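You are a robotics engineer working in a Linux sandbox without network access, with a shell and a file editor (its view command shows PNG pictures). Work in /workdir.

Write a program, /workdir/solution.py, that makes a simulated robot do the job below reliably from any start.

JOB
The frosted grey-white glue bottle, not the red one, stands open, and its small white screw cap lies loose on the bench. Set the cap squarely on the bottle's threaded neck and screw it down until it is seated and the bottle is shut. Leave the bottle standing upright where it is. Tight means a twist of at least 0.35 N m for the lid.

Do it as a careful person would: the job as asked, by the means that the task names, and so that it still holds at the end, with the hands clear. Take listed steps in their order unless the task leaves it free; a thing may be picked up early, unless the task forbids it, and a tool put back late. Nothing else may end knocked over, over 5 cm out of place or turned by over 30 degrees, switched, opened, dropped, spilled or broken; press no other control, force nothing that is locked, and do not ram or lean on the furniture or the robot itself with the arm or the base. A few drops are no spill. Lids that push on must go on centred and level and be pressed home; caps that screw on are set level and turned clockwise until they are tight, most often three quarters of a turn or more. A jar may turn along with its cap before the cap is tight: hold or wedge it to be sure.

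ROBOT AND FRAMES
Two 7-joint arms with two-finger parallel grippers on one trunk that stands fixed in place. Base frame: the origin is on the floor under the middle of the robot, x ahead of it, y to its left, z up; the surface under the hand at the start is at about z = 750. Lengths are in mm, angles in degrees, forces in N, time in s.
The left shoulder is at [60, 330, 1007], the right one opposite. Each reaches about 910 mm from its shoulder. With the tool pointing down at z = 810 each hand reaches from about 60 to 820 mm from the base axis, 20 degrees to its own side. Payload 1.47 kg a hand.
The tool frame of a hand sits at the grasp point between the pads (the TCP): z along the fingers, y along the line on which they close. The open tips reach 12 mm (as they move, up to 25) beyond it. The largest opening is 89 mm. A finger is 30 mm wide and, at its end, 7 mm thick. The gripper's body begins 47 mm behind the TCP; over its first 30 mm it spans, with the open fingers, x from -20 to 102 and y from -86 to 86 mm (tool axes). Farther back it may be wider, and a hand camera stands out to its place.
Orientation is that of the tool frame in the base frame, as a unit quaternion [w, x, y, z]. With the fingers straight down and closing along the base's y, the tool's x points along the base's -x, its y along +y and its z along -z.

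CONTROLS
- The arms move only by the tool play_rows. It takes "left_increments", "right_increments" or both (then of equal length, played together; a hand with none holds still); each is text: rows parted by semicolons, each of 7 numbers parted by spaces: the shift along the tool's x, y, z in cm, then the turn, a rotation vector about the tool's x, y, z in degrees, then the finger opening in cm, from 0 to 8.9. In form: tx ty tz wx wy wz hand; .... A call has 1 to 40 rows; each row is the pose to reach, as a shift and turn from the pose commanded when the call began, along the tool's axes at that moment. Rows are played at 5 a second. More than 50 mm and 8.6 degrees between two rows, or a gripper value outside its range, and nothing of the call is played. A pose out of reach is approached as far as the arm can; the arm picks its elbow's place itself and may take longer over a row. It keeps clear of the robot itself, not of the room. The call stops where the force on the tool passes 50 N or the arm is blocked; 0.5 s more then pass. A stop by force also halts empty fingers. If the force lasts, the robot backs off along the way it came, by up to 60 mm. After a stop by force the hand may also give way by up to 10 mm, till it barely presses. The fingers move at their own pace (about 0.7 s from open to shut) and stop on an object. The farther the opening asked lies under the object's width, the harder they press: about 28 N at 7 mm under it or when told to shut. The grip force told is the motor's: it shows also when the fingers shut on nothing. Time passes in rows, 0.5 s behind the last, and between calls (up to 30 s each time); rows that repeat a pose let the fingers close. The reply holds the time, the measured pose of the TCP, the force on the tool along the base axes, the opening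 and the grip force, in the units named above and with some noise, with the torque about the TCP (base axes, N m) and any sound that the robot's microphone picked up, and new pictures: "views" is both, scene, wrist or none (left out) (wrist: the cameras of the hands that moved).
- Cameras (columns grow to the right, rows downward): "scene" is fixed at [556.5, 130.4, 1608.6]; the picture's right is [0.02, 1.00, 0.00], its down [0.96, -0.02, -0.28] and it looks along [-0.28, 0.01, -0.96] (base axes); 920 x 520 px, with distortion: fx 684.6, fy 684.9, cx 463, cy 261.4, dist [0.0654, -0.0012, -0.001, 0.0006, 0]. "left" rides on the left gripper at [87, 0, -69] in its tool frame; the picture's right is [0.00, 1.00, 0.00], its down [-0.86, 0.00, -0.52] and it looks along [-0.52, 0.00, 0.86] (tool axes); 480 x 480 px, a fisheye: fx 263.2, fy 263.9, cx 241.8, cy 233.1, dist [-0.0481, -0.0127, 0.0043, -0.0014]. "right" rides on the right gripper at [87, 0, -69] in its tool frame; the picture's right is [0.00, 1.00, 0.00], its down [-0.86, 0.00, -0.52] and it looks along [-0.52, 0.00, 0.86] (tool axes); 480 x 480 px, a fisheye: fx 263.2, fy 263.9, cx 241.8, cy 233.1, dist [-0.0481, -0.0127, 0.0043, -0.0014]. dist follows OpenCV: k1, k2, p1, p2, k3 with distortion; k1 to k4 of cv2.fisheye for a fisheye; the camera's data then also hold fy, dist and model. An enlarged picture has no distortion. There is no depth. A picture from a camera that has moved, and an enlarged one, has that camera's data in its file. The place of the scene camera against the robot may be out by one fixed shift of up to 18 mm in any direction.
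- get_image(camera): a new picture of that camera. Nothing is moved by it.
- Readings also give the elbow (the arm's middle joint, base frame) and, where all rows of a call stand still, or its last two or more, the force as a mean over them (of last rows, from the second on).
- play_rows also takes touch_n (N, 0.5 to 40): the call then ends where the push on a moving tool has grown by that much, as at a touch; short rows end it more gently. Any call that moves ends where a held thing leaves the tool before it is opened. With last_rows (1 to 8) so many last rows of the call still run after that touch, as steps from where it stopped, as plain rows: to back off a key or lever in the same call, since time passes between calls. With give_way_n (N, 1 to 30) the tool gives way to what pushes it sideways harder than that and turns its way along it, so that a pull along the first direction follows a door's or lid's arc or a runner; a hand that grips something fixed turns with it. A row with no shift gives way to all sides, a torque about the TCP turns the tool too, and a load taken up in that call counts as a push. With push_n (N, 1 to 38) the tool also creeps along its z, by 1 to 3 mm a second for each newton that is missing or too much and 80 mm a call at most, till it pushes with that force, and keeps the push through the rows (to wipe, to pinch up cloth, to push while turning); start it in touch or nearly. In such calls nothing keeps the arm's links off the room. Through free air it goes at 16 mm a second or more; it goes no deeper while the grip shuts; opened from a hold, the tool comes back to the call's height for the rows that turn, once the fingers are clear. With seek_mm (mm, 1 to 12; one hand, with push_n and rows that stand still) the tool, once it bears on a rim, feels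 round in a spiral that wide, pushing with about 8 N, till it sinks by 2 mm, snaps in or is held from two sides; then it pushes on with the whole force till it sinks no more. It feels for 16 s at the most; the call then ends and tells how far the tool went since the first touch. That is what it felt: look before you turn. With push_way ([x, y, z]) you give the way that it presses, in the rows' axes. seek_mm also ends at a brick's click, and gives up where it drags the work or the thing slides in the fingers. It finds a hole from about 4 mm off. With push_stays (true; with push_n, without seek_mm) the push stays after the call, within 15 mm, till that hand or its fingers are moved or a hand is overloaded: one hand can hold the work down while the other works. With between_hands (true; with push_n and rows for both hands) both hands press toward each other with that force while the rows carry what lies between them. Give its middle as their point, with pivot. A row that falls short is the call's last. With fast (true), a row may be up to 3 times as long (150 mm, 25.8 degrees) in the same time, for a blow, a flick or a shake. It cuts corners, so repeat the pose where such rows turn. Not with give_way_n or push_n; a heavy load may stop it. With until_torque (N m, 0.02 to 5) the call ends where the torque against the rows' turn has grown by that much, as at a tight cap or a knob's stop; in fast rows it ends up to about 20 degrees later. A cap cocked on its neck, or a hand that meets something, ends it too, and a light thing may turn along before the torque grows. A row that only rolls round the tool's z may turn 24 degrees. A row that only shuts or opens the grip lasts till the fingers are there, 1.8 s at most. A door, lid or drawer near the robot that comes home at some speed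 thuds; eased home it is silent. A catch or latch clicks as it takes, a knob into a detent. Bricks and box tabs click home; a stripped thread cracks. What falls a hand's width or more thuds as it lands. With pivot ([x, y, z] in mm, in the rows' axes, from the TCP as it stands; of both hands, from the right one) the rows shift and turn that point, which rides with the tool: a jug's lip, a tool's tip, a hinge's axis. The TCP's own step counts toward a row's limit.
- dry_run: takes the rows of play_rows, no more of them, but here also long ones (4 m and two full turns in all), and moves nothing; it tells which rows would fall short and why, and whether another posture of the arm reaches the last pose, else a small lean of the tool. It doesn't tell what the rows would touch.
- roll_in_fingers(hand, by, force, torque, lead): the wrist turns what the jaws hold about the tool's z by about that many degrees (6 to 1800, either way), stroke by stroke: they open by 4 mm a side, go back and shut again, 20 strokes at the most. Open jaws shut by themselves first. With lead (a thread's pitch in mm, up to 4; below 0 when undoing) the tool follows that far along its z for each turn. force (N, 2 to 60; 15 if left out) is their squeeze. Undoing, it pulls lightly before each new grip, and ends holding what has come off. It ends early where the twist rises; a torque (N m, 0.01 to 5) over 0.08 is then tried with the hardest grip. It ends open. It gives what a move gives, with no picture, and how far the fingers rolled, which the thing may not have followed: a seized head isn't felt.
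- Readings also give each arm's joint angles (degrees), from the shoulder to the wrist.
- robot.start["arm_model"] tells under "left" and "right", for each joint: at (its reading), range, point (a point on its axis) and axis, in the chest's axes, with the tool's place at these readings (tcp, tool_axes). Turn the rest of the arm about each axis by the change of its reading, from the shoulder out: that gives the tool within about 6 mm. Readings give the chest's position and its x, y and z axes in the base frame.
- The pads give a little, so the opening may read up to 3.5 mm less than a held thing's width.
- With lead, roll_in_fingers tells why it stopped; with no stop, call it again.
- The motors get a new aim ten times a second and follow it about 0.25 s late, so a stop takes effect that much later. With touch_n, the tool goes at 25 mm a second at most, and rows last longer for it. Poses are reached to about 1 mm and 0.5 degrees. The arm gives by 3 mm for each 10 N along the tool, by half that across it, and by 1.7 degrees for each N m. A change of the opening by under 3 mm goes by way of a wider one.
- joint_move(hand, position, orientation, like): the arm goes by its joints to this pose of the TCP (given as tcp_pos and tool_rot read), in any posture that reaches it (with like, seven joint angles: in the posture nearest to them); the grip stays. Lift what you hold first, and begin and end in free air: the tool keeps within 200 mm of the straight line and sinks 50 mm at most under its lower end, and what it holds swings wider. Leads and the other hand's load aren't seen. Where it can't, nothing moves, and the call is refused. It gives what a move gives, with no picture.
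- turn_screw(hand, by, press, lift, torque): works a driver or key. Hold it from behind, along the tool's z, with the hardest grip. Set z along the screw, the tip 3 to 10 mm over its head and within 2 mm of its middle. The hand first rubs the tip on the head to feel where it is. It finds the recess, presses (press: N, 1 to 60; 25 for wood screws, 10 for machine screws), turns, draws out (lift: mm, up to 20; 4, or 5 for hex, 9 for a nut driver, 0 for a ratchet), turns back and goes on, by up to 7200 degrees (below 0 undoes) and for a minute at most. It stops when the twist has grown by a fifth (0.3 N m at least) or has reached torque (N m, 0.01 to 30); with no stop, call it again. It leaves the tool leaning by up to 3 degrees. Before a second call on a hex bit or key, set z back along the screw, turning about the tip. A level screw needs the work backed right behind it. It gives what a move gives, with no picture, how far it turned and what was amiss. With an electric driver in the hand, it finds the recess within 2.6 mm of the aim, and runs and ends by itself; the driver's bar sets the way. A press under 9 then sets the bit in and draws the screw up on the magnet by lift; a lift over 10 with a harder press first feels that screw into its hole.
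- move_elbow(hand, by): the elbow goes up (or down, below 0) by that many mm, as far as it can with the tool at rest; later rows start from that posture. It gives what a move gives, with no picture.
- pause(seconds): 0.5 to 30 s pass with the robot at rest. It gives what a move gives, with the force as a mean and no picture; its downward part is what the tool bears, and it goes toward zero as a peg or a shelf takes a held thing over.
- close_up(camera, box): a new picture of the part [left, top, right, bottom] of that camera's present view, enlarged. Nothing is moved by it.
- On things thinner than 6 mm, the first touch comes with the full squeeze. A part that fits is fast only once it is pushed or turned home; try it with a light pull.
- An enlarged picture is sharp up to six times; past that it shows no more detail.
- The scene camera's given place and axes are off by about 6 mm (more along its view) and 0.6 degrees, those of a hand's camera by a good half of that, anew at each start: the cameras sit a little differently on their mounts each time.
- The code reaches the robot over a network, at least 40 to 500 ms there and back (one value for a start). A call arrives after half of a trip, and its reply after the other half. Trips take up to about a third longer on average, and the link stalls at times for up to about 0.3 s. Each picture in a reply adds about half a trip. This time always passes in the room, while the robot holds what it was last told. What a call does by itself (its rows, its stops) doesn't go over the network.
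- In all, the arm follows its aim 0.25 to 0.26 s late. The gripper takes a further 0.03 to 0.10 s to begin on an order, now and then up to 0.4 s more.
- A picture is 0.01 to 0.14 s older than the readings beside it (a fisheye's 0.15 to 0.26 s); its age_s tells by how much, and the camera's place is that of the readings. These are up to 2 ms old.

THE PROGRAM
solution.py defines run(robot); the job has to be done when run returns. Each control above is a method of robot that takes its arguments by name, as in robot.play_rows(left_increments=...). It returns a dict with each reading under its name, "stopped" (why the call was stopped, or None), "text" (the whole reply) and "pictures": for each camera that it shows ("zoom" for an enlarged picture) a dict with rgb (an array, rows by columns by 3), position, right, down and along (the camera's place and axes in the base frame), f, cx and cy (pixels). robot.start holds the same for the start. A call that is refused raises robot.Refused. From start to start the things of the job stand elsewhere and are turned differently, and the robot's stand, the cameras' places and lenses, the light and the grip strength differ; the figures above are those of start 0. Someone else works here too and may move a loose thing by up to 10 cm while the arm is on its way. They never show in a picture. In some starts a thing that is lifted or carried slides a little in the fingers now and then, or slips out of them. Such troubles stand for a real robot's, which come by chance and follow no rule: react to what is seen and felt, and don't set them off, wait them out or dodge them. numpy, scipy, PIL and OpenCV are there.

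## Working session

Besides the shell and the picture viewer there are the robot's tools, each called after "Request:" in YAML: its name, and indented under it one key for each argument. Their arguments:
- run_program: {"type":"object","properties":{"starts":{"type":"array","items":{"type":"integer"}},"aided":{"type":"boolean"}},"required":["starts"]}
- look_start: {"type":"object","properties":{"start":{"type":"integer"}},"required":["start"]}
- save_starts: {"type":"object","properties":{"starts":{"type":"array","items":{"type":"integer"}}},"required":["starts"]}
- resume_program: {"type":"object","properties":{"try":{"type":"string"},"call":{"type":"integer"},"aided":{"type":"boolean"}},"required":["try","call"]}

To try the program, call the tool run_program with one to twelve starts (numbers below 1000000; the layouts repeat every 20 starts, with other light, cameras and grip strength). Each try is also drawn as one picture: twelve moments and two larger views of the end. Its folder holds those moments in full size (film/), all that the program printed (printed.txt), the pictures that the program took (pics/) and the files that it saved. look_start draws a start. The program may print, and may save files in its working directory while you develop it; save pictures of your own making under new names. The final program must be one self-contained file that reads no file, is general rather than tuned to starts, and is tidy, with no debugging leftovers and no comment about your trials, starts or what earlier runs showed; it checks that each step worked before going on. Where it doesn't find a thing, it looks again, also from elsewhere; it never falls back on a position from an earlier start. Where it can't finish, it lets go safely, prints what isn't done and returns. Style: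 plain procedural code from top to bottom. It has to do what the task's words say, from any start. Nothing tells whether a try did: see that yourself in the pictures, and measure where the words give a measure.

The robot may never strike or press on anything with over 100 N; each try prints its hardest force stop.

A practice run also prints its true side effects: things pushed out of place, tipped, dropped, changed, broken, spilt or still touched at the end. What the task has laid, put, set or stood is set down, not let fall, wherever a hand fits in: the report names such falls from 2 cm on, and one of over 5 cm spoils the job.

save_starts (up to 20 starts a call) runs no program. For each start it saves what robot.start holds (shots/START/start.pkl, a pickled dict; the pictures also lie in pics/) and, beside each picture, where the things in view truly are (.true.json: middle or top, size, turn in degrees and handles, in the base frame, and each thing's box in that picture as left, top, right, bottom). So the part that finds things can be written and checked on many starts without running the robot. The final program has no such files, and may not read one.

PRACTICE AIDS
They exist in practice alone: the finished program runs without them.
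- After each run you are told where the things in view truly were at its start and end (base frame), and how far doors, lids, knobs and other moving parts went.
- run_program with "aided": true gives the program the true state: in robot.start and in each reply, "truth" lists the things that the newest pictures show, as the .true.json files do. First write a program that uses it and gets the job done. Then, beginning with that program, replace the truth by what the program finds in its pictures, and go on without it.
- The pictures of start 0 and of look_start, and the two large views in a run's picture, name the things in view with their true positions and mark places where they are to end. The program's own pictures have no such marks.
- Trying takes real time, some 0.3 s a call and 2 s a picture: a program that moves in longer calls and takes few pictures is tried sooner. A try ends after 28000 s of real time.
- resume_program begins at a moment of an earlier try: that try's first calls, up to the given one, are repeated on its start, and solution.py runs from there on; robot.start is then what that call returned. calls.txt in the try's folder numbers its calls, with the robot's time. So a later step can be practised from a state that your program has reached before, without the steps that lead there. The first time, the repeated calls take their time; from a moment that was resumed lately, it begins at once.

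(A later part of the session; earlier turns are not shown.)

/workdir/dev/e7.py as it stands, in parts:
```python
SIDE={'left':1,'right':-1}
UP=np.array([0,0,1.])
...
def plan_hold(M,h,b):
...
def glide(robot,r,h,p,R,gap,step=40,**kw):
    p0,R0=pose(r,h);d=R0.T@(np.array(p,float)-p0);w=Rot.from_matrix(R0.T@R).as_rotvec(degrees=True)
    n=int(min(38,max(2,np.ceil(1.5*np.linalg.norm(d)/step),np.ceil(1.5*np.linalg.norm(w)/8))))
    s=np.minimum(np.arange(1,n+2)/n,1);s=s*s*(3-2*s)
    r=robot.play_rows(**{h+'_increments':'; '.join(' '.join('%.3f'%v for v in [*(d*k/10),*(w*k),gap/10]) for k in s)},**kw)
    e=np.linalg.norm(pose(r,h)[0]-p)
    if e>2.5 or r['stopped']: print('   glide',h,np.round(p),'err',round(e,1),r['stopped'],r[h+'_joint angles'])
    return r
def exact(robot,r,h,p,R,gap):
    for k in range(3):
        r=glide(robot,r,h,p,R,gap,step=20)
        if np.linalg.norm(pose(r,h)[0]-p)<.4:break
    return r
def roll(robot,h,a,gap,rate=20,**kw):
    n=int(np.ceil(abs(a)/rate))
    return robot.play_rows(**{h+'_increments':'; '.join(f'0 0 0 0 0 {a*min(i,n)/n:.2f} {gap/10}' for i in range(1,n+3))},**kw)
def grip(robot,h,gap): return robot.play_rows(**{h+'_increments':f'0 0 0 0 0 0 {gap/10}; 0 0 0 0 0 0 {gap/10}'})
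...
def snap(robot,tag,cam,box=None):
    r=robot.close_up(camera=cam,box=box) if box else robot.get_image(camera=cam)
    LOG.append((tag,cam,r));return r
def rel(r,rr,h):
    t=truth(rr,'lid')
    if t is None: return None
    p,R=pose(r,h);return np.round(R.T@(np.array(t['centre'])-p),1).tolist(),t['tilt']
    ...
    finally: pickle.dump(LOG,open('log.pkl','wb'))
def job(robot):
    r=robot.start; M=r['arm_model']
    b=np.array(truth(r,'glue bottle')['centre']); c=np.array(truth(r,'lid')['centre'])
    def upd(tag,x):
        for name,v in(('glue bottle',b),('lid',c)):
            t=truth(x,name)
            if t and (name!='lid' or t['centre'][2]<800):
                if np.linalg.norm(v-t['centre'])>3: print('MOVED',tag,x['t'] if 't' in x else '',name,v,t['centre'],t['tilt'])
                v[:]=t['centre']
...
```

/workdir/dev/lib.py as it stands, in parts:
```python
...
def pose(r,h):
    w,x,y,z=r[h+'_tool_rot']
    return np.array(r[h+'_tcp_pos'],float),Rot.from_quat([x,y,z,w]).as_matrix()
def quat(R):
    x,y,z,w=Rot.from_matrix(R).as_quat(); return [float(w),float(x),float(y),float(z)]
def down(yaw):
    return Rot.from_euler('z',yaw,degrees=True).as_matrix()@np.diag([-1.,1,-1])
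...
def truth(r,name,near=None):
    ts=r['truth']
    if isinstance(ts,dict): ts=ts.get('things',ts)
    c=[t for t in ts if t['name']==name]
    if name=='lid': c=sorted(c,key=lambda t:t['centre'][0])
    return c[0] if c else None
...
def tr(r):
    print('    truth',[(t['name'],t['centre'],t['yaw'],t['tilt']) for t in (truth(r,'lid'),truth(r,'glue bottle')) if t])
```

View /workdir/pics/a.png

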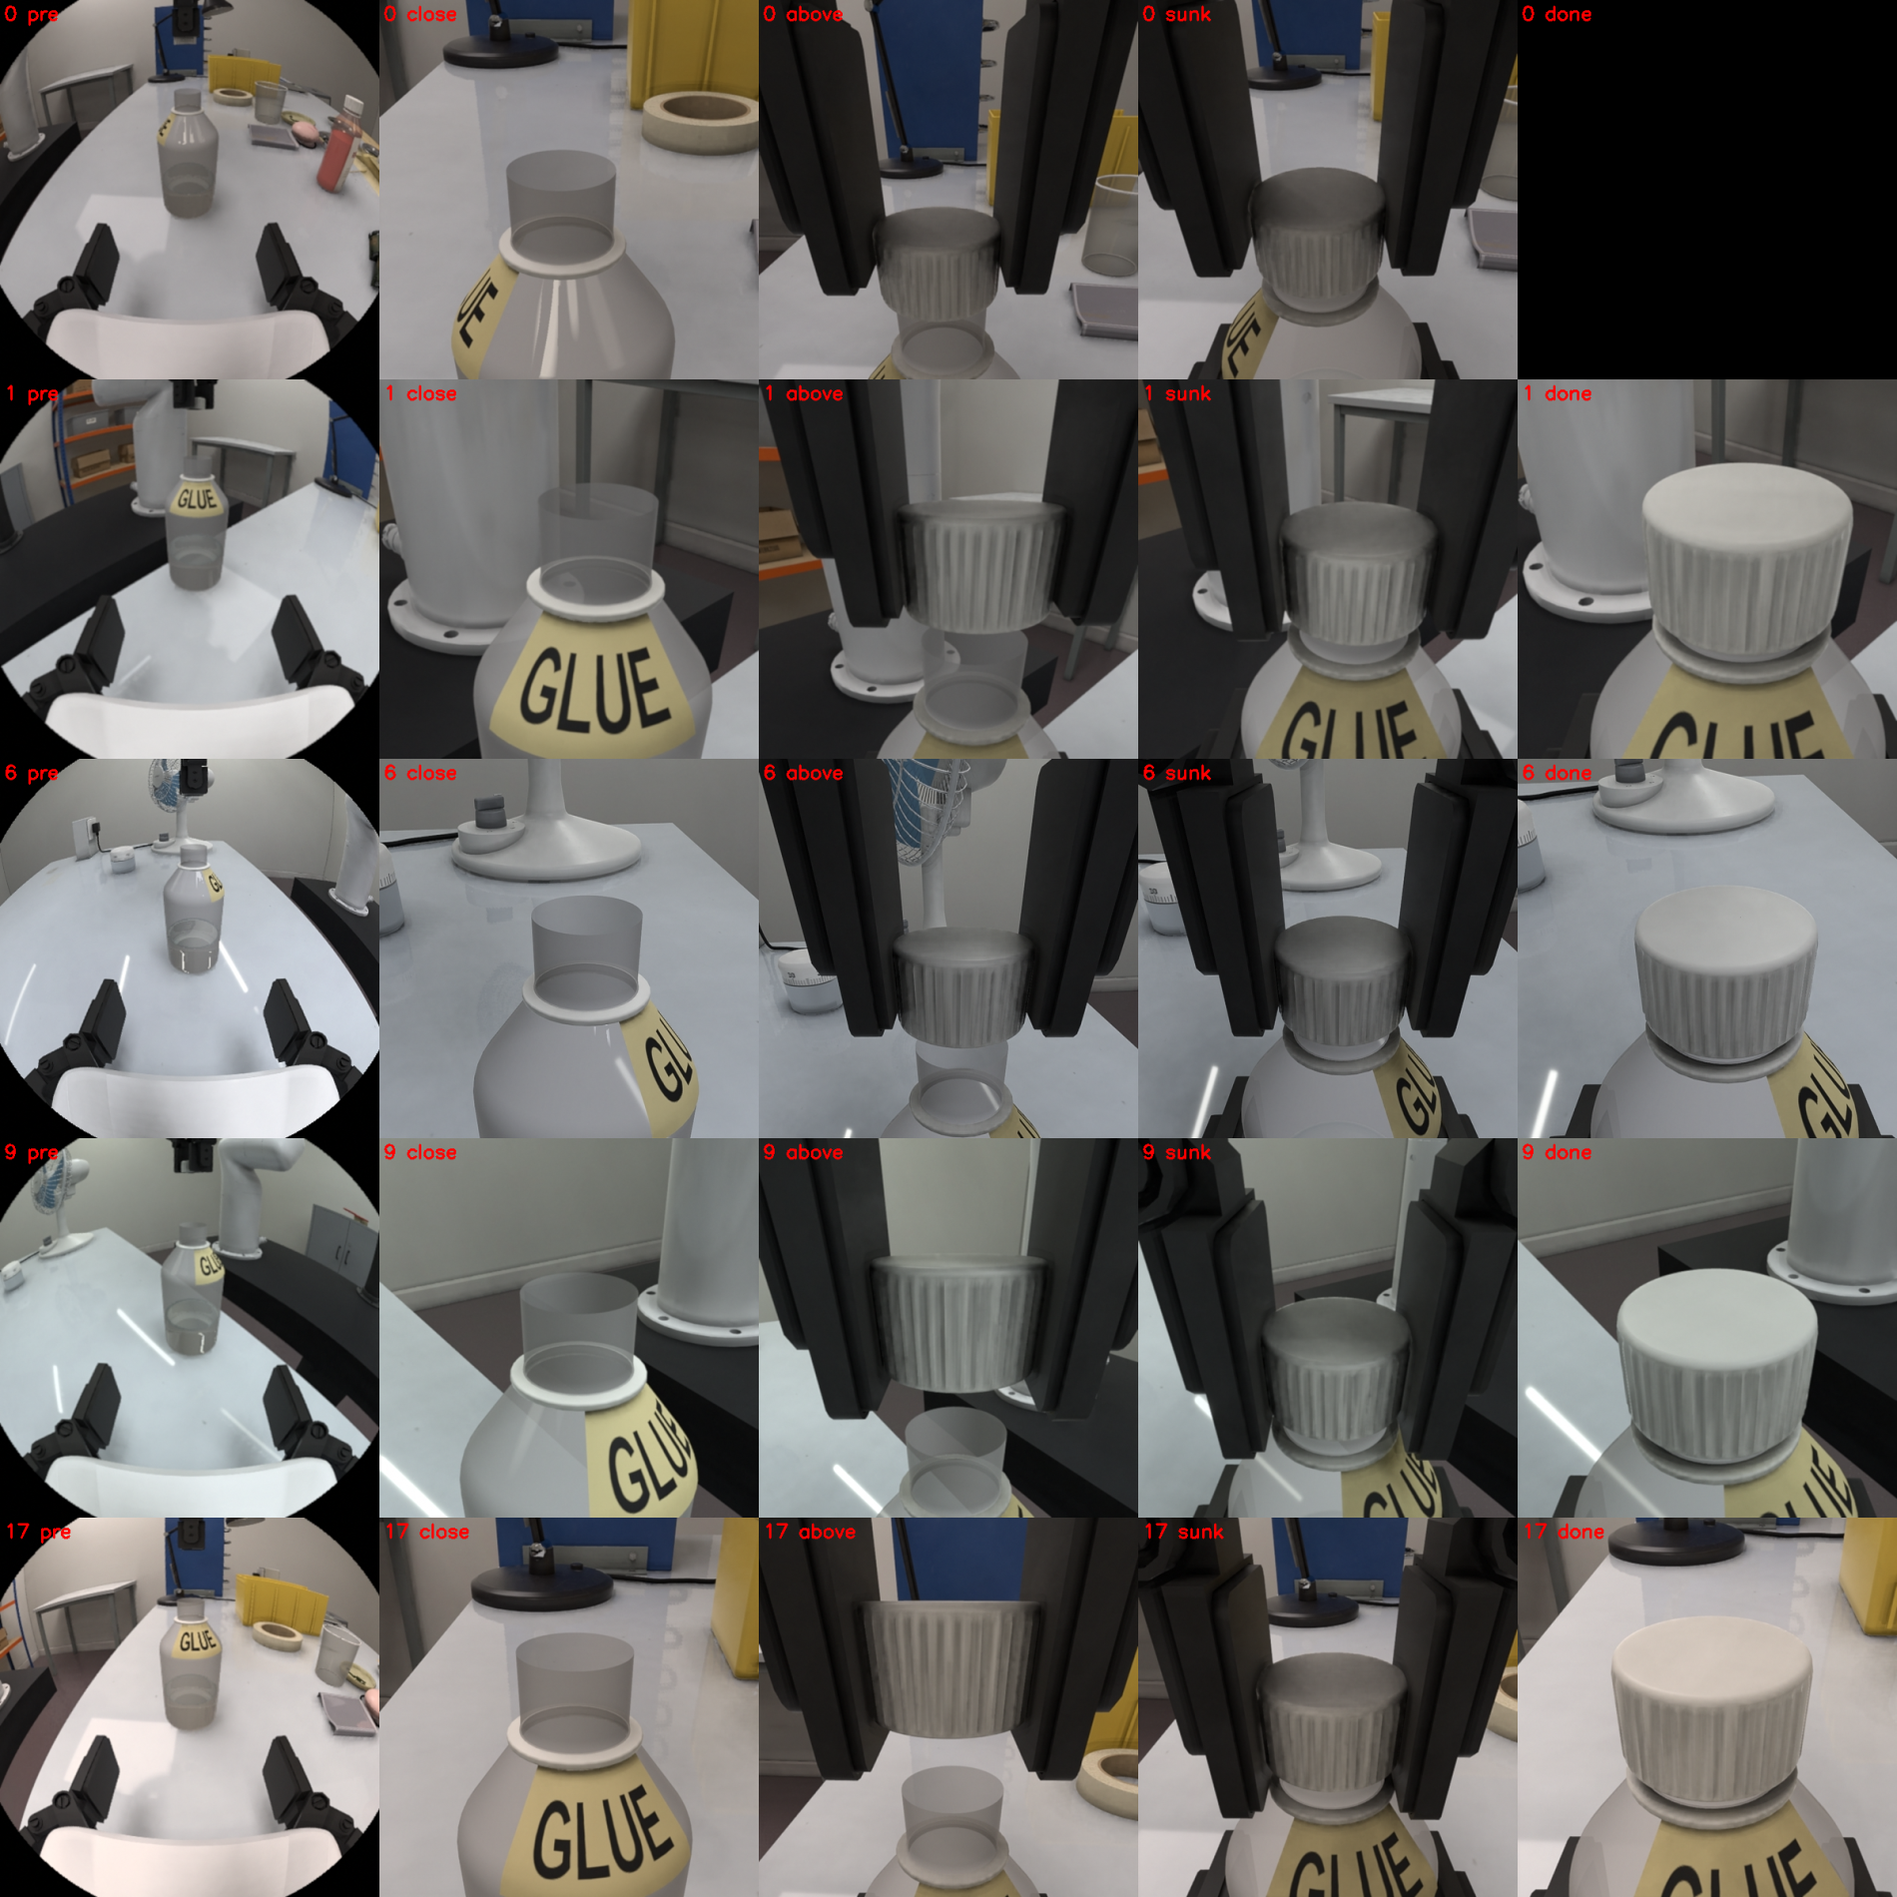

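```bash
cd /workdir; python3 - <<'E'
s=open('dev/e7.py').read()
head=s[:s.index('def job(robot):')]
job='''
def proj(c,P):
    d=np.asarray(P,float)-c['position'];x,y,z=d@c['right'],d@c['down'],d@c['along']
    rr=np.hypot(x,y)+1e-9;th=np.arctan2(rr,z);k=c['dist'];td=th*(1+k[0]*th**2+k[1]*th**4+k[2]*th**6+k[3]*th**8)
    return np.array([c['cx']+c['f']*td*x/rr,c['cy']+c['fy']*td*y/rr])
def job(robot):
    r=robot.start; M=r['arm_model']
    b=np.array(truth(r,'glue bottle')['centre']); c=np.array(truth(r,'lid')['centre'])
    def upd(tag,x):
        for name,v in(('glue bottle',b),('lid',c)):
            t=truth(x,name)
            if t and (name!='lid' or t['centre'][2]<770):
                if np.linalg.norm(v-t['centre'])>3: print('MOVED',tag,r['t'],name,v,t['centre'],t['tilt'])
                v[:]=t['centre']
    def zoom(tag,h,P,rad):
        c0=dict(robot.start['pictures'][h]);p0,R0=pose(robot.start,h);p,R=pose(r,h);T=R@R0.T
        c0['position']=p+T@(c0['position']-p0)
        for k in('right','down','along'):c0[k]=T@c0[k]
        uv=proj(c0,P);w=max(45,c0['f']*rad/np.linalg.norm(P-c0['position']));uv=np.clip(uv,w,480-w)
        x=snap(robot,tag,h,[int(v) for v in(*(uv-w),*(uv+w))]);x['state']={k:v for k,v in r.items() if k.startswith(('left','right'))};return x
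    H,C=('right','left') if b[1]>0 else ('left','right')
    r=robot.joint_move(hand=H,position=[300,SIDE[H]*360,1080],orientation=quat(down(SIDE[H]*30)),like=[28,-51,-20,135,-15,94,-136])
    r=robot.joint_move(hand=C,position=[420,SIDE[C]*200,1060],orientation=quat(down(180)),like=[20,-10,0,120,0,70,20])
    for cam in('scene','left','right'): upd('park',snap(robot,'park',cam))
    r=glide(robot,r,C,[c[0],c[1],950],down(180),50)
    upd('over',snap(robot,'over',C))
    r=glide(robot,r,C,[c[0],c[1],950],down(95),50)
    r=glide(robot,r,C,[c[0],c[1],860],down(95),50)
    upd('near1',zoom('near1',C,c,40))
    r=glide(robot,r,C,[c[0],c[1],860],down(265),50)
    upd('near2',zoom('near2',C,c,40))
    to=np.degrees(np.arctan2(*(b-c)[1::-1]))
    yaw=to if np.linalg.norm((b-c)[:2])<170 else 180
    if np.cos(np.radians(yaw-180))<-.3: yaw=180+np.sign(np.sin(np.radians(yaw-180)))*105
    r=glide(robot,r,C,[c[0],c[1],860],down(180),50)
    r=glide(robot,r,C,[c[0],c[1],800],down(yaw),50)
    upd('low',zoom('low',C,c,40))
    r=exact(robot,r,C,[c[0],c[1],777],down(yaw),50)
    r=grip(robot,C,0);print('grip',r[C+'_finger_gap'],r[C+'_finger_force'],end=' | ')
    def inhand(tag):
        nonlocal r
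        if r[C+'_finger_gap']<20 or r['stopped']:
            print('LOST',tag,r['t'],r['stopped'],r[C+'_tcp_pos'],r[C+'_finger_gap']);r=robot.pause(seconds=2);print(r['text'][-200:],truth(snap(robot,'lost','scene'),'lid'),truth(snap(robot,'lost',C),'lid'));return False
        p,R=pose(r,C);x=zoom(tag,C,p+18*R[:,2],30);inhand.v=rel(r,x,C);print(tag,inhand.v,end=' | ')
        return True
    r=glide(robot,r,C,[c[0],c[1],950],down(yaw),0)
    if not inhand('lift'):return
    sc,R,q,phi,why=plan_hold(M,H,b);u=R[:,2]*[1,1,0];u/=np.linalg.norm(u)
    a=np.degrees(np.arctan2(u[1],u[0]));a=a if np.cos(np.radians(a-180))>0 else a+180
    r=glide(robot,r,C,np.r_[(b+90*u)[:2],950],down(a),0)
    if not inhand('wait'):return
    g=np.r_[b[:2],812]
    r=robot.joint_move(hand=H,position=list(g-150*u+190*UP),orientation=quat(R),like=list(q))
    upd('high',snap(robot,'high',H));g=np.r_[b[:2],812]
    r=glide(robot,r,H,g-110*u,R,89)
    upd('pre',snap(robot,'pre',H));zoom('prez',H,g+20*UP,70);g=np.r_[b[:2],812]
    r=exact(robot,r,H,g-50*u,R,89);upd('close',zoom('close',H,g+45*UP,38))
    r=exact(robot,r,H,g-6*u,R,89)
    r=grip(robot,H,0);print('hold',H,int(sc),phi,r[H+'_finger_gap'],r[H+'_finger_force'],end=' | ')
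    upd('held',zoom('held',H,g+50*UP,28))
    r=glide(robot,r,C,[b[0],b[1],950],down(a),0)
    r=glide(robot,r,C,[b[0],b[1],920],down(a),0)
    if not inhand('hover'):return
    zoom('above1',H,g+82*UP,32)
    off=down(a)@inhand.v[0]
    r=exact(robot,r,C,np.r_[b[:2],886]-off,down(a),0)
    if not inhand('hover2'):return
    zoom('above2',H,g+70*UP,28)
    z0=pose(r,C)[0][2]
    r=glide(robot,r,C,np.r_[b[:2],868]-off,down(a),0,step=2,touch_n=3);dz=z0-pose(r,C)[0][2];print('\\ntouch',round(dz,1),end=' ')
    zoom('touch',H,g+60*UP,28)
    if dz<10:
        r=robot.play_rows(**{C+'_increments':'; '.join(['0 0 0 0 0 0 0']*4)},push_n=5,seek_mm=6);dz=z0-pose(r,C)[0][2];print('seek',round(dz,1),end=' ')
        zoom('sunk',H,g+60*UP,28)
    if dz<10: return
    p,Rc=pose(r,C);p=p+Rc@inhand.v[0]
    r=robot.play_rows(**{C+'_increments':'0 0 -0.1 0 0 0 4; 0 0 -0.1 0 0 0 4'})
    j7=r[C+'_joint angles'][6]*-SIDE[C]
    r=roll(robot,C,-150-j7,40)
    r=exact(robot,r,C,[p[0],p[1],890.5],down(np.degrees(np.arctan2(*-pose(r,C)[1][1::-1,0]))),40)
    r=grip(robot,C,0);j0=r[C+'_joint angles'][6]
    r=roll(robot,C,220,0,rate=10,push_n=4,until_torque=.2)
    if not r['stopped']: r=roll(robot,C,80,0,rate=2.5,push_n=4,until_torque=.2)
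    for k in range(14):
        r=roll(robot,C,3,0);T=(r[C+'_wrist_torque'][2]-r[H+'_wrist_torque'][2])/2
        if T>.5:break
    print((round(abs(r[C+'_joint angles'][6]-j0)),round(T,2)),k,end='')
    r=grip(robot,C,45);p,Rc=pose(r,C);r=glide(robot,r,C,p+100*UP,Rc,45)
    x=zoom('done',H,g+55*UP,28);tr(x)
    r=grip(robot,H,89);r=glide(robot,r,H,g-110*u,R,89);zoom('endz',H,g+20*UP,70);r=glide(robot,r,H,g-150*u+190*UP,R,89)
'''
head=head.replace("if e>2.5 or r['stopped']: print('   glide',h,np.round(p),'err',round(e,1),r['stopped'],r[h+'_joint angles'])","if (e>5 or r['stopped']) and not kw: print('   glide',h,np.round(p),'err',round(e,1),r['stopped'],r[h+'_joint angles'])")
open('dev/e8.py','w').write(head+job)
E
cat dev/lib.py dev/e8.py > solution.py
```

```text
(no output)
```

Request:
run_program:
  starts: [2,3,4,5,7,8,10,11,13,19]
  aided: true

```text
start 2: the program ran to its end; ended at 102 s after 69 calls; force stops 0; side effects: none; picture: runs/009_start2/film.png
truly, at the start (base frame, mm): glue bottle middle [412.0, 184.0, 811.0], turned -134.0 degrees; lid middle [700.0, 150.0, 878.0], turned 46.0 degrees; lid middle [470.0, -70.0, 758.0], turned 90.0 degrees; bag of spare wheels middle [642.0, 282.0, 754.0]; frosted plastic cup middle [659.0, 383.0, 793.0], turned 90.0 degrees; glue remover bottle middle [700.0, 150.0, 816.0], turned 46.0 degrees; domed cream lid middle [716.0, 291.0, 779.0], turned 90.0 degrees; hand cream pot middle [716.0, 291.0, 759.0], turned 90.0 degrees; hair tie middle [717.0, 294.0, 752.0]; masking tape middle [595.0, 520.0, 762.0], turned 90.0 degrees; taped flap dish middle [747.0, 394.0, 756.0], turned 90.0 degrees; wheel dish middle [793.0, 280.0, 757.0], turned 90.0 degrees
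truly, at the end (base frame, mm): glue bottle middle [412.0, 184.0, 811.0], turned -135.0 degrees; lid middle [412.0, 184.0, 869.0], turned 111.0 degrees; lid middle [700.0, 150.0, 878.0], turned 46.0 degrees; bag of spare wheels middle [642.0, 282.0, 754.0]; glue remover bottle middle [700.0, 150.0, 816.0], turned 46.0 degrees; frosted plastic cup middle [659.0, 383.0, 793.0], turned 90.0 degrees; domed cream lid middle [716.0, 291.0, 779.0], turned 90.0 degrees; glue-stained reject hull middle [743.0, -34.0, 767.0], turned 152.0 degrees; hand cream pot middle [716.0, 291.0, 759.0], turned 90.0 degrees; hair tie middle [717.0, 294.0, 752.0]; tank hull middle [760.0, 5.0, 759.0], turned 151.0 degrees; rolled tape stub middle [765.0, 296.0, 754.0], turned 93.0 degrees; masking tape middle [595.0, 520.0, 762.0], turned 90.0 degrees
truly, parts that move: drying fan vanes turns from 0 (shut) to 180 (open) degrees: 0 at the start, 0 to 0 on the way, 0 at the end; dial turns from 0 (shut) to 355 (open) degrees: 0 at the start, 0 to 0 on the way, 0 at the end
grip 27.5 28.1 | lift ([0.7, -0.4, 18.1], 0) | wait ([0.6, 0.5, 18.0], 0) | hold right 73 45 54.4 27.6 | hover ([0.1, 0.2, 18.4], 0) | hover2 ([0.6, 0.3, 17.9], 0) | 
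touch 5.7 seek 14.9 (256, 0.51) 3    truth [('lid', [412.0, 185.0, 869.0], 111.0, 0), ('glue bottle', [412.0, 185.0, 812.0], -135.0, 0)]

start 3: the program ran to its end; ended at 99 s after 67 calls; force stops 0; side effects: none; picture: runs/009_start3/film.png
truly, at the start (base frame, mm): glue bottle middle [441.0, 48.0, 811.0], turned 145.0 degrees; lid middle [470.0, -120.0, 758.0], turned 90.0 degrees; lid middle [700.0, 100.0, 878.0], turned 46.0 degrees; bag of spare wheels middle [642.0, 232.0, 754.0]; dial middle [610.0, -560.0, 798.0], turned to 0.0 degrees (shut 0.0, open 355.0); frosted plastic cup middle [659.0, 333.0, 793.0], turned 90.0 degrees; glue remover bottle middle [700.0, 100.0, 816.0], turned 46.0 degrees; glue-stained reject hull middle [744.0, -84.0, 767.0], turned 152.0 degrees; curing timer middle [610.0, -560.0, 767.0], turned 100.0 degrees; domed cream lid middle [716.0, 241.0, 779.0], turned 90.0 degrees; hand cream pot middle [716.0, 241.0, 759.0], turned 90.0 degrees; hair tie middle [717.0, 244.0, 752.0]; tank hull middle [760.0, -45.0, 759.0], turned 151.0 degrees; masking tape middle [595.0, 470.0, 762.0], turned 90.0 degrees
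truly, at the end (base frame, mm): glue bottle middle [442.0, 48.0, 811.0], turned 144.0 degrees; lid middle [442.0, 48.0, 869.0], turned 122.0 degrees; lid middle [700.0, 100.0, 878.0], turned 46.0 degrees; glue remover bottle middle [700.0, 100.0, 816.0], turned 46.0 degrees; bag of spare wheels middle [642.0, 232.0, 754.0]; glue-stained reject hull middle [744.0, -84.0, 767.0], turned 152.0 degrees; tank hull middle [760.0, -45.0, 759.0], turned 151.0 degrees; domed cream lid middle [716.0, 241.0, 779.0], turned 90.0 degrees; hand cream pot middle [716.0, 241.0, 759.0], turned 90.0 degrees; frosted plastic cup middle [659.0, 333.0, 793.0], turned 90.0 degrees; hair tie middle [717.0, 244.0, 752.0]
truly, parts that move: dial turns from 0 (shut) to 355 (open) degrees: 0 at the start, 0 to 0 on the way, 0 at the end
grip 27.6 27.5 | lift ([0.3, 0.1, 17.7], 0) | wait ([-0.3, -0.5, 17.4], 0) | hold right 61 55 52.7 28.4 | hover ([0.5, -0.0, 17.3], 0) | hover2 ([0.2, 0.1, 17.7], 0) | 
touch 14.7 (262, 0.56) 4    truth [('lid', [442.0, 48.0, 869.0], 122.0, 0), ('glue bottle', [442.0, 48.0, 812.0], 144.0, 0)]

start 4: the program ran to its end; ended at 41 s after 25 calls; force stops 0; side effects: none; picture: runs/009_start4/film.png
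truly, at the start (base frame, mm): glue bottle middle [314.0, 194.0, 811.0], turned -112.0 degrees; lid middle [420.0, -70.0, 758.0], turned 90.0 degrees; frosted plastic cup middle [609.0, 383.0, 793.0], turned 90.0 degrees; masking tape middle [545.0, 520.0, 762.0], turned 90.0 degrees; lid middle [650.0, 150.0, 878.0], turned 46.0 degrees; bag of spare wheels middle [592.0, 282.0, 754.0]; domed cream lid middle [666.0, 291.0, 779.0], turned 90.0 degrees; hand cream pot middle [666.0, 291.0, 759.0], turned 90.0 degrees; hair tie middle [667.0, 294.0, 752.0]; taped flap dish middle [698.0, 393.0, 756.0], turned 90.0 degrees; glue remover bottle middle [650.0, 150.0, 816.0], turned 46.0 degrees; reject bin middle [595.0, 670.0, 813.0], turned 90.0 degrees
truly, at the end (base frame, mm): glue bottle middle [314.0, 194.0, 811.0], turned -112.0 degrees; lid middle [387.0, 40.0, 758.0], turned 126.0 degrees; lid middle [650.0, 150.0, 878.0], turned 46.0 degrees; glue remover bottle middle [650.0, 150.0, 816.0], turned 46.0 degrees; bag of spare wheels middle [592.0, 282.0, 754.0]; frosted plastic cup middle [609.0, 383.0, 793.0], turned 90.0 degrees; domed cream lid middle [666.0, 291.0, 779.0], turned 90.0 degrees; dial middle [560.0, -510.0, 798.0], turned to 0.0 degrees (shut 0.0, open 355.0); hand cream pot middle [666.0, 291.0, 759.0], turned 90.0 degrees; hair tie middle [667.0, 294.0, 752.0]; drying fan middle [396.0, -712.0, 949.0], turned 117.0 degrees; curing timer middle [560.0, -510.0, 767.0], turned 100.0 degrees; glue-stained reject hull middle [693.0, -34.0, 767.0], turned 152.0 degrees; tank hull middle [710.0, 4.0, 759.0], turned 151.0 degrees
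truly, parts that move: dial turns from 0 (shut) to 355 (open) degrees: 0 at the start, 0 to 0 on the way, 0 at the end
grip 27.4 27.9 | lift ([0.6, -0.2, 18.7], 1) |    glide left [270. 273. 950.] err 153.8 stopped in row 10 (left hand): the held thing left the tool; the commanded pose is now the measured one [32.0, -25.5, 3.8, 144.2, 2.0, 61.0, -1.4]
LOST wait 37.7 stopped in row 10 (left hand): the held thing left the tool; the commanded pose is now the measured one [331.6, 131.6, 951.3] 0.4
joint angles: [27.7, -51.2, -20.1, 135.3, -15.5, 93.9, -136.3]
right_elbow: [-105.6, -440.6, 1227.8]
chest position: [0.0, -0.1, 1006.9]
chest axes: [[1.0, 0.0, 0.0], [0.0, 1.0, 0.0], [0.0, 0.0, 1.0]] {'name': 'lid', 'centre': [387.0, 40.0, 758.0], 'size': [28.0, 28.0, 16.0], 'yaw': 126.0, 'tilt': 0, 'foot_top_z': [750.0, 766.0]} {'name': 'lid', 'centre': [387.0, 40.0, 758.0], 'size': [28.0, 28.0, 16.0], 'yaw': 126.0, 'tilt': 0, 'foot_top_z': [750.0, 766.0]}

start 5: the program ran to its end; ended at 106 s after 68 calls; force stops 0; side effects: none; picture: runs/009_start5/film.png
truly, at the start (base frame, mm): glue bottle middle [412.0, 113.0, 811.0], turned 72.0 degrees; lid middle [700.0, 150.0, 878.0], turned 46.0 degrees; lid middle [470.0, -70.0, 758.0], turned 90.0 degrees; glue remover bottle middle [700.0, 150.0, 816.0], turned 46.0 degrees; bag of spare wheels middle [642.0, 282.0, 754.0]; frosted plastic cup middle [659.0, 383.0, 793.0], turned 90.0 degrees; domed cream lid middle [716.0, 291.0, 779.0], turned 90.0 degrees; hand cream pot middle [716.0, 291.0, 759.0], turned 90.0 degrees
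truly, at the end (base frame, mm): glue bottle middle [411.0, 113.0, 811.0], turned 72.0 degrees; lid middle [411.0, 113.0, 869.0], turned 106.0 degrees; lid middle [700.0, 150.0, 878.0], turned 46.0 degrees; glue remover bottle middle [700.0, 150.0, 816.0], turned 46.0 degrees; bag of spare wheels middle [642.0, 282.0, 754.0]; glue-stained reject hull middle [743.0, -34.0, 767.0], turned 152.0 degrees; tank hull middle [760.0, 5.0, 759.0], turned 151.0 degrees; domed cream lid middle [716.0, 291.0, 779.0], turned 90.0 degrees; frosted plastic cup middle [659.0, 383.0, 793.0], turned 90.0 degrees; hand cream pot middle [716.0, 291.0, 759.0], turned 90.0 degrees; hair tie middle [717.0, 294.0, 752.0]
truly, parts that move: drying fan vanes turns from 0 (shut) to 180 (open) degrees: 0 at the start, 0 to 0 on the way, 0 at the end; dial turns from 0 (shut) to 355 (open) degrees: 0 at the start, 0 to 0 on the way, 0 at the end
grip 27.3 28.0 | lift ([-0.9, 0.6, 19.0], 0) | wait ([-0.8, -0.4, 18.4], 1) | hold right 68 55 54.3 28.1 | hover ([-0.7, -0.1, 18.6], 0) | hover2 ([-0.9, -0.1, 18.1], 0) | 
touch 15.1 (263, 0.57) 4    truth [('lid', [411.0, 113.0, 869.0], 106.0, 0), ('glue bottle', [411.0, 113.0, 812.0], 72.0, 0)]

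start 7: the program ran to its end; ended at 124 s after 69 calls; force stops 0; side effects: none; picture: runs/009_start7/film.png
truly, at the start (base frame, mm): glue bottle middle [427.0, 201.0, 811.0], turned 160.0 degrees; lid middle [650.0, 150.0, 878.0], turned 46.0 degrees; lid middle [420.0, -70.0, 758.0], turned 90.0 degrees; frosted plastic cup middle [609.0, 383.0, 793.0], turned 90.0 degrees; bag of spare wheels middle [592.0, 282.0, 754.0]; glue remover bottle middle [650.0, 150.0, 816.0], turned 46.0 degrees; domed cream lid middle [666.0, 291.0, 779.0], turned 90.0 degrees; hand cream pot middle [666.0, 291.0, 759.0], turned 90.0 degrees; hair tie middle [667.0, 294.0, 752.0]; masking tape middle [545.0, 520.0, 762.0], turned 90.0 degrees; taped flap dish middle [697.0, 394.0, 756.0], turned 90.0 degrees; wheel dish middle [743.0, 279.0, 757.0], turned 90.0 degrees; glue-stained reject hull middle [693.0, -34.0, 767.0], turned 152.0 degrees; tank hull middle [710.0, 5.0, 759.0], turned 151.0 degrees
truly, at the end (base frame, mm): glue bottle middle [428.0, 201.0, 811.0], turned 159.0 degrees; lid middle [428.0, 201.0, 869.0], turned 121.0 degrees; lid middle [650.0, 150.0, 878.0], turned 46.0 degrees; glue remover bottle middle [650.0, 150.0, 816.0], turned 46.0 degrees; bag of spare wheels middle [592.0, 282.0, 754.0]; frosted plastic cup middle [609.0, 383.0, 793.0], turned 90.0 degrees; domed cream lid middle [666.0, 291.0, 779.0], turned 90.0 degrees; hand cream pot middle [666.0, 291.0, 759.0], turned 90.0 degrees; hair tie middle [667.0, 294.0, 752.0]; glue-stained reject hull middle [693.0, -34.0, 767.0], turned 152.0 degrees; tank hull middle [710.0, 5.0, 759.0], turned 151.0 degrees; rolled tape stub middle [715.0, 296.0, 754.0],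 turned 93.0 degrees; wheel dish middle [743.0, 279.0, 757.0], turned 90.0 degrees; taped flap dish middle [697.0, 394.0, 756.0], turned 90.0 degrees; masking tape middle [545.0, 520.0, 762.0], turned 90.0 degrees; taped toothpick middle [751.0, 189.0, 752.0], turned -173.0 degrees
truly, parts that move: dial turns from 0 (shut) to 355 (open) degrees: 0 at the start, 0 to 0 on the way, 0 at the end
grip 27.5 27.9 | lift ([-0.9, 0.1, 17.9], 0) | wait ([-0.9, -0.3, 26.1], 1) | hold right 78 45 54.4 27.9 | hover ([-1.0, 0.5, 27.1], 0) | hover2 ([-1.1, -0.2, 27.1], 0) | 
touch 14.8 (264, 0.51) 5    truth [('lid', [428.0, 201.0, 869.0], 121.0, 0), ('glue bottle', [428.0, 201.0, 812.0], 159.0, 0)]

start 8: the program ran to its end; ended at 45 s after 23 calls; force stops 0; side effects: none; picture: runs/009_start8/film.png
truly, at the start (base frame, mm): glue bottle middle [475.0, 172.0, 811.0], turned -53.0 degrees; lid middle [470.0, -70.0, 758.0], turned 90.0 degrees; frosted plastic cup middle [659.0, 383.0, 793.0], turned 90.0 degrees; lid middle [700.0, 150.0, 878.0], turned 46.0 degrees; bag of spare wheels middle [642.0, 282.0, 754.0]; masking tape middle [595.0, 520.0, 762.0], turned 90.0 degrees; glue-stained reject hull middle [743.0, -34.0, 767.0], turned 152.0 degrees; domed cream lid middle [716.0, 291.0, 779.0], turned 90.0 degrees; glue remover bottle middle [700.0, 150.0, 816.0], turned 46.0 degrees; hand cream pot middle [716.0, 291.0, 759.0], turned 90.0 degrees; hair tie middle [717.0, 294.0, 752.0]; tank hull middle [760.0, 5.0, 759.0], turned 151.0 degrees
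truly, at the end (base frame, mm): glue bottle middle [475.0, 172.0, 811.0], turned -53.0 degrees; lid middle [482.0, 13.0, 758.0], turned -110.0 degrees; glue-stained reject hull middle [743.0, -34.0, 767.0], turned 152.0 degrees; glue remover bottle middle [700.0, 150.0, 816.0], turned 46.0 degrees; tank hull middle [760.0, 5.0, 759.0], turned 151.0 degrees; drying fan vanes middle [483.0, -693.0, 1015.0], turned to 0.0 degrees (shut 0.0, open 180.0); bag of spare wheels middle [642.0, 282.0, 754.0]; drying fan middle [446.0, -712.0, 949.0], turned 117.0 degrees; dial middle [610.0, -510.0, 798.0], turned to 0.0 degrees (shut 0.0, open 355.0)
truly, parts that move: dial turns from 0 (shut) to 355 (open) degrees: 0 at the start, 0 to 0 on the way, 0 at the end; drying fan vanes turns from 0 (shut) to 180 (open) degrees: 0 at the start, 0 to 0 on the way, 0 at the end
grip 27.7 28.0 |    glide left [470. -70. 950.] err 3.1 stopped in row 8 (left hand): the held thing left the tool; the commanded pose is now the measured one [35.0, 21.2, 11.0, 93.1, -4.2, 66.1, 46.8]
LOST lift 41.1 stopped in row 8 (left hand): the held thing left the tool; the commanded pose is now the measured one [470.7, -70.7, 947.1] 0.1
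_joint angles: [27.8, -51.3, -20.1, 135.4, -15.7, 93.8, -136.0]
right_elbow: [-108.3, -439.0, 1228.5]
chest position: [0.1, 0.1, 1007.1]
chest axes: [[1.0, 0.0, 0.0], [0.0, 1.0, 0.0], [0.0, 0.0, 1.0]] {'name': 'lid', 'centre': [482.0, 13.0, 758.0], 'size': [28.0, 28.0, 16.0], 'yaw': -110.0, 'tilt': 180, 'foot_top_z': [750.0, 766.0]} {'name': 'lid', 'centre': [482.0, 13.0, 758.0], 'size': [28.0, 28.0, 16.0], 'yaw': -110.0, 'tilt': 180, 'foot_top_z': [750.0, 766.0]}

start 10: the program ran to its end; ended at 98 s after 68 calls; force stops 0; side effects: none; picture: runs/009_start10/film.png
truly, at the start (base frame, mm): glue bottle middle [545.0, 138.0, 811.0], turned -111.0 degrees; lid middle [520.0, -70.0, 758.0], turned 90.0 degrees; glue-stained reject hull middle [793.0, -34.0, 767.0], turned 152.0 degrees; lid middle [750.0, 150.0, 878.0], turned 46.0 degrees
truly, at the end (base frame, mm): glue bottle middle [547.0, 138.0, 811.0], turned -112.0 degrees; lid middle [547.0, 138.0, 869.0], turned 107.0 degrees; lid middle [750.0, 150.0, 878.0], turned 46.0 degrees; glue remover bottle middle [750.0, 150.0, 816.0], turned 46.0 degrees; bag of spare wheels middle [692.0, 282.0, 754.0]; glue-stained reject hull middle [793.0, -34.0, 767.0], turned 152.0 degrees; domed cream lid middle [766.0, 291.0, 779.0], turned 90.0 degrees; tank hull middle [810.0, 5.0, 759.0], turned 151.0 degrees; hand cream pot middle [766.0, 291.0, 759.0], turned 90.0 degrees; frosted plastic cup middle [709.0, 383.0, 793.0], turned 90.0 degrees; hair tie middle [767.0, 294.0, 752.0]; taped toothpick middle [851.0, 189.0, 752.0], turned -173.0 degrees; wheel dish middle [843.0, 280.0, 757.0], turned 90.0 degrees; glue needle middle [920.0, 194.0, 788.0], turned 91.0 degrees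; taped flap dish middle [797.0, 394.0, 756.0], turned 90.0 degrees; taped glue well middle [923.0, 200.0, 769.0], turned 90.0 degrees
truly, parts that move: drying fan vanes turns from 0 (shut) to 180 (open) degrees: 0 at the start, 0 to 0 on the way, 0 at the end
grip 27.5 27.9 | lift ([-0.2, 0.5, 18.8], 0) | wait ([-0.2, 0.2, 18.3], 0) | hold right 91 55 54.1 27.9 | hover ([-0.1, 0.4, 18.8], 0) | hover2 ([-0.0, -0.1, 18.6], 0) | 
touch 14.1 (256, 0.57) 4    truth [('lid', [547.0, 138.0, 869.0], 107.0, 0), ('glue bottle', [547.0, 138.0, 812.0], -112.0, 0)]

start 11: the program ran to its end; ended at 95 s after 67 calls; force stops 0; side effects: none; picture: runs/009_start11/film.png
truly, at the start (base frame, mm): glue bottle middle [336.0, 202.0, 811.0], turned -46.0 degrees; lid middle [650.0, 200.0, 878.0], turned 46.0 degrees; lid middle [420.0, -20.0, 758.0], turned 90.0 degrees; frosted plastic cup middle [609.0, 433.0, 793.0], turned 90.0 degrees; bag of spare wheels middle [592.0, 332.0, 754.0]; glue remover bottle middle [650.0, 200.0, 816.0], turned 46.0 degrees; domed cream lid middle [666.0, 341.0, 779.0], turned 90.0 degrees; hand cream pot middle [666.0, 341.0, 759.0], turned 90.0 degrees; hair tie middle [667.0, 344.0, 752.0]; masking tape middle [545.0, 570.0, 762.0], turned 90.0 degrees; taped flap dish middle [697.0, 444.0, 756.0], turned 90.0 degrees
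truly, at the end (base frame, mm): glue bottle middle [336.0, 202.0, 811.0], turned -46.0 degrees; lid middle [336.0, 202.0, 869.0], turned 114.0 degrees; lid middle [650.0, 200.0, 878.0], turned 46.0 degrees; glue remover bottle middle [650.0, 200.0, 816.0], turned 46.0 degrees; bag of spare wheels middle [592.0, 332.0, 754.0]; glue-stained reject hull middle [693.0, 16.0, 767.0], turned 152.0 degrees; tank hull middle [710.0, 55.0, 759.0], turned 151.0 degrees; frosted plastic cup middle [609.0, 433.0, 793.0], turned 90.0 degrees; domed cream lid middle [666.0, 341.0, 779.0], turned 90.0 degrees; hand cream pot middle [666.0, 341.0, 759.0], turned 90.0 degrees; hair tie middle [667.0, 344.0, 752.0]
truly, parts that move: dial turns from 0 (shut) to 355 (open) degrees: 0 at the start, 0 to 0 on the way, 0 at the end; drying fan speed dial turns from 0 (shut) to 120 (open) degrees: 0 at the start, 0 to 0 on the way, 0 at the end; drying fan vanes turns from 0 (shut) to 180 (open) degrees: 0 at the start, 0 to 0 on the way, 0 at the end
grip 27.6 28.1 | lift ([0.0, -0.0, 10.2], 1) | wait ([-0.5, -0.4, 5.6], 0) | hold right 76 55 52.9 27.9 | hover ([-0.2, 0.6, 3.6], 1) | hover2 ([-1.0, -0.2, 3.2], 1) | 
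touch 10.5 (241, 0.53) 4    truth [('lid', [337.0, 203.0, 869.0], 114.0, 0), ('glue bottle', [336.0, 203.0, 812.0], -46.0, 0)]

start 13: the program ran to its end; ended at 112 s after 69 calls; force stops 0; side effects: none; picture: runs/009_start13/film.png
truly, at the start (base frame, mm): glue bottle middle [458.0, 87.0, 811.0], turned 133.0 degrees; lid middle [520.0, -20.0, 758.0], turned 90.0 degrees; lid middle [750.0, 200.0, 878.0], turned 46.0 degrees; dial middle [660.0, -460.0, 798.0], turned to 0.0 degrees (shut 0.0, open 355.0)
truly, at the end (base frame, mm): glue bottle middle [458.0, 87.0, 811.0], turned 132.0 degrees; lid middle [458.0, 87.0, 869.0], turned 172.0 degrees; lid middle [750.0, 200.0, 878.0], turned 46.0 degrees; glue remover bottle middle [750.0, 200.0, 816.0], turned 46.0 degrees; glue-stained reject hull middle [793.0, 16.0, 767.0], turned 152.0 degrees; bag of spare wheels middle [692.0, 332.0, 754.0]; tank hull middle [810.0, 55.0, 759.0], turned 151.0 degrees
truly, parts that move: dial turns from 0 (shut) to 355 (open) degrees: 0 at the start, 0 to 0 on the way, 0 at the end; drying fan vanes turns from 0 (shut) to 180 (open) degrees: 0 at the start, 0 to 0 on the way, 0 at the end
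grip 27.0 27.6 | lift ([0.6, -0.1, 18.8], 0) | wait ([0.9, -0.0, 18.6], 0) | hold right 70 55 54.4 27.9 | hover ([0.5, -0.1, 18.6], 0) | hover2 ([0.6, 0.4, 18.5], 0) | 
touch 4.1 seek 13.4 (260, 0.52) 3    truth [('lid', [458.0, 87.0, 869.0], 172.0, 0), ('glue bottle', [458.0, 87.0, 812.0], 132.0, 0)]

start 19: the program ran to its end; ended at 99 s after 67 calls; force stops 0; side effects: none; picture: runs/009_start19/film.png
truly, at the start (base frame, mm): glue bottle middle [263.0, 72.0, 811.0], turned 170.0 degrees; lid middle [420.0, -70.0, 758.0], turned 90.0 degrees; lid middle [650.0, 150.0, 878.0], turned 46.0 degrees; glue remover bottle middle [650.0, 150.0, 816.0], turned 46.0 degrees; bag of spare wheels middle [592.0, 282.0, 754.0]; glue-stained reject hull middle [693.0, -34.0, 767.0], turned 152.0 degrees; frosted plastic cup middle [609.0, 383.0, 793.0], turned 90.0 degrees; domed cream lid middle [666.0, 291.0, 779.0], turned 90.0 degrees; hand cream pot middle [666.0, 291.0, 759.0], turned 90.0 degrees; tank hull middle [710.0, 4.0, 759.0], turned 151.0 degrees; hair tie middle [667.0, 294.0, 752.0]; masking tape middle [545.0, 520.0, 762.0], turned 90.0 degrees; wheel dish middle [743.0, 279.0, 757.0], turned 90.0 degrees; taped flap dish middle [698.0, 393.0, 756.0], turned 90.0 degrees; spare wheel middle [751.0, 232.0, 751.0], turned 90.0 degrees
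truly, at the end (base frame, mm): glue bottle middle [263.0, 71.0, 811.0], turned 170.0 degrees; lid middle [263.0, 71.0, 869.0], turned 139.0 degrees; lid middle [650.0, 150.0, 878.0], turned 46.0 degrees; glue remover bottle middle [650.0, 150.0, 816.0], turned 46.0 degrees; glue-stained reject hull middle [693.0, -34.0, 767.0], turned 152.0 degrees; tank hull middle [710.0, 4.0, 759.0], turned 151.0 degrees
truly, parts that move: dial turns from 0 (shut) to 355 (open) degrees: 0 at the start, 0 to 0 on the way, 0 at the end
grip 27.2 27.6 | lift ([-0.7, 0.1, 19.7], 0) | wait ([0.5, 0.1, 18.8], 0) | hold right 75 65 53.1 27.7 | hover ([0.1, -0.3, 19.2], 0) | hover2 ([-0.5, -0.2, 19.4], 0) | 
touch 13.5 (243, 0.51) 3    truth [('lid', [263.0, 71.0, 869.0], 139.0, 0), ('glue bottle', [263.0, 71.0, 812.0], 170.0, 0)]
```

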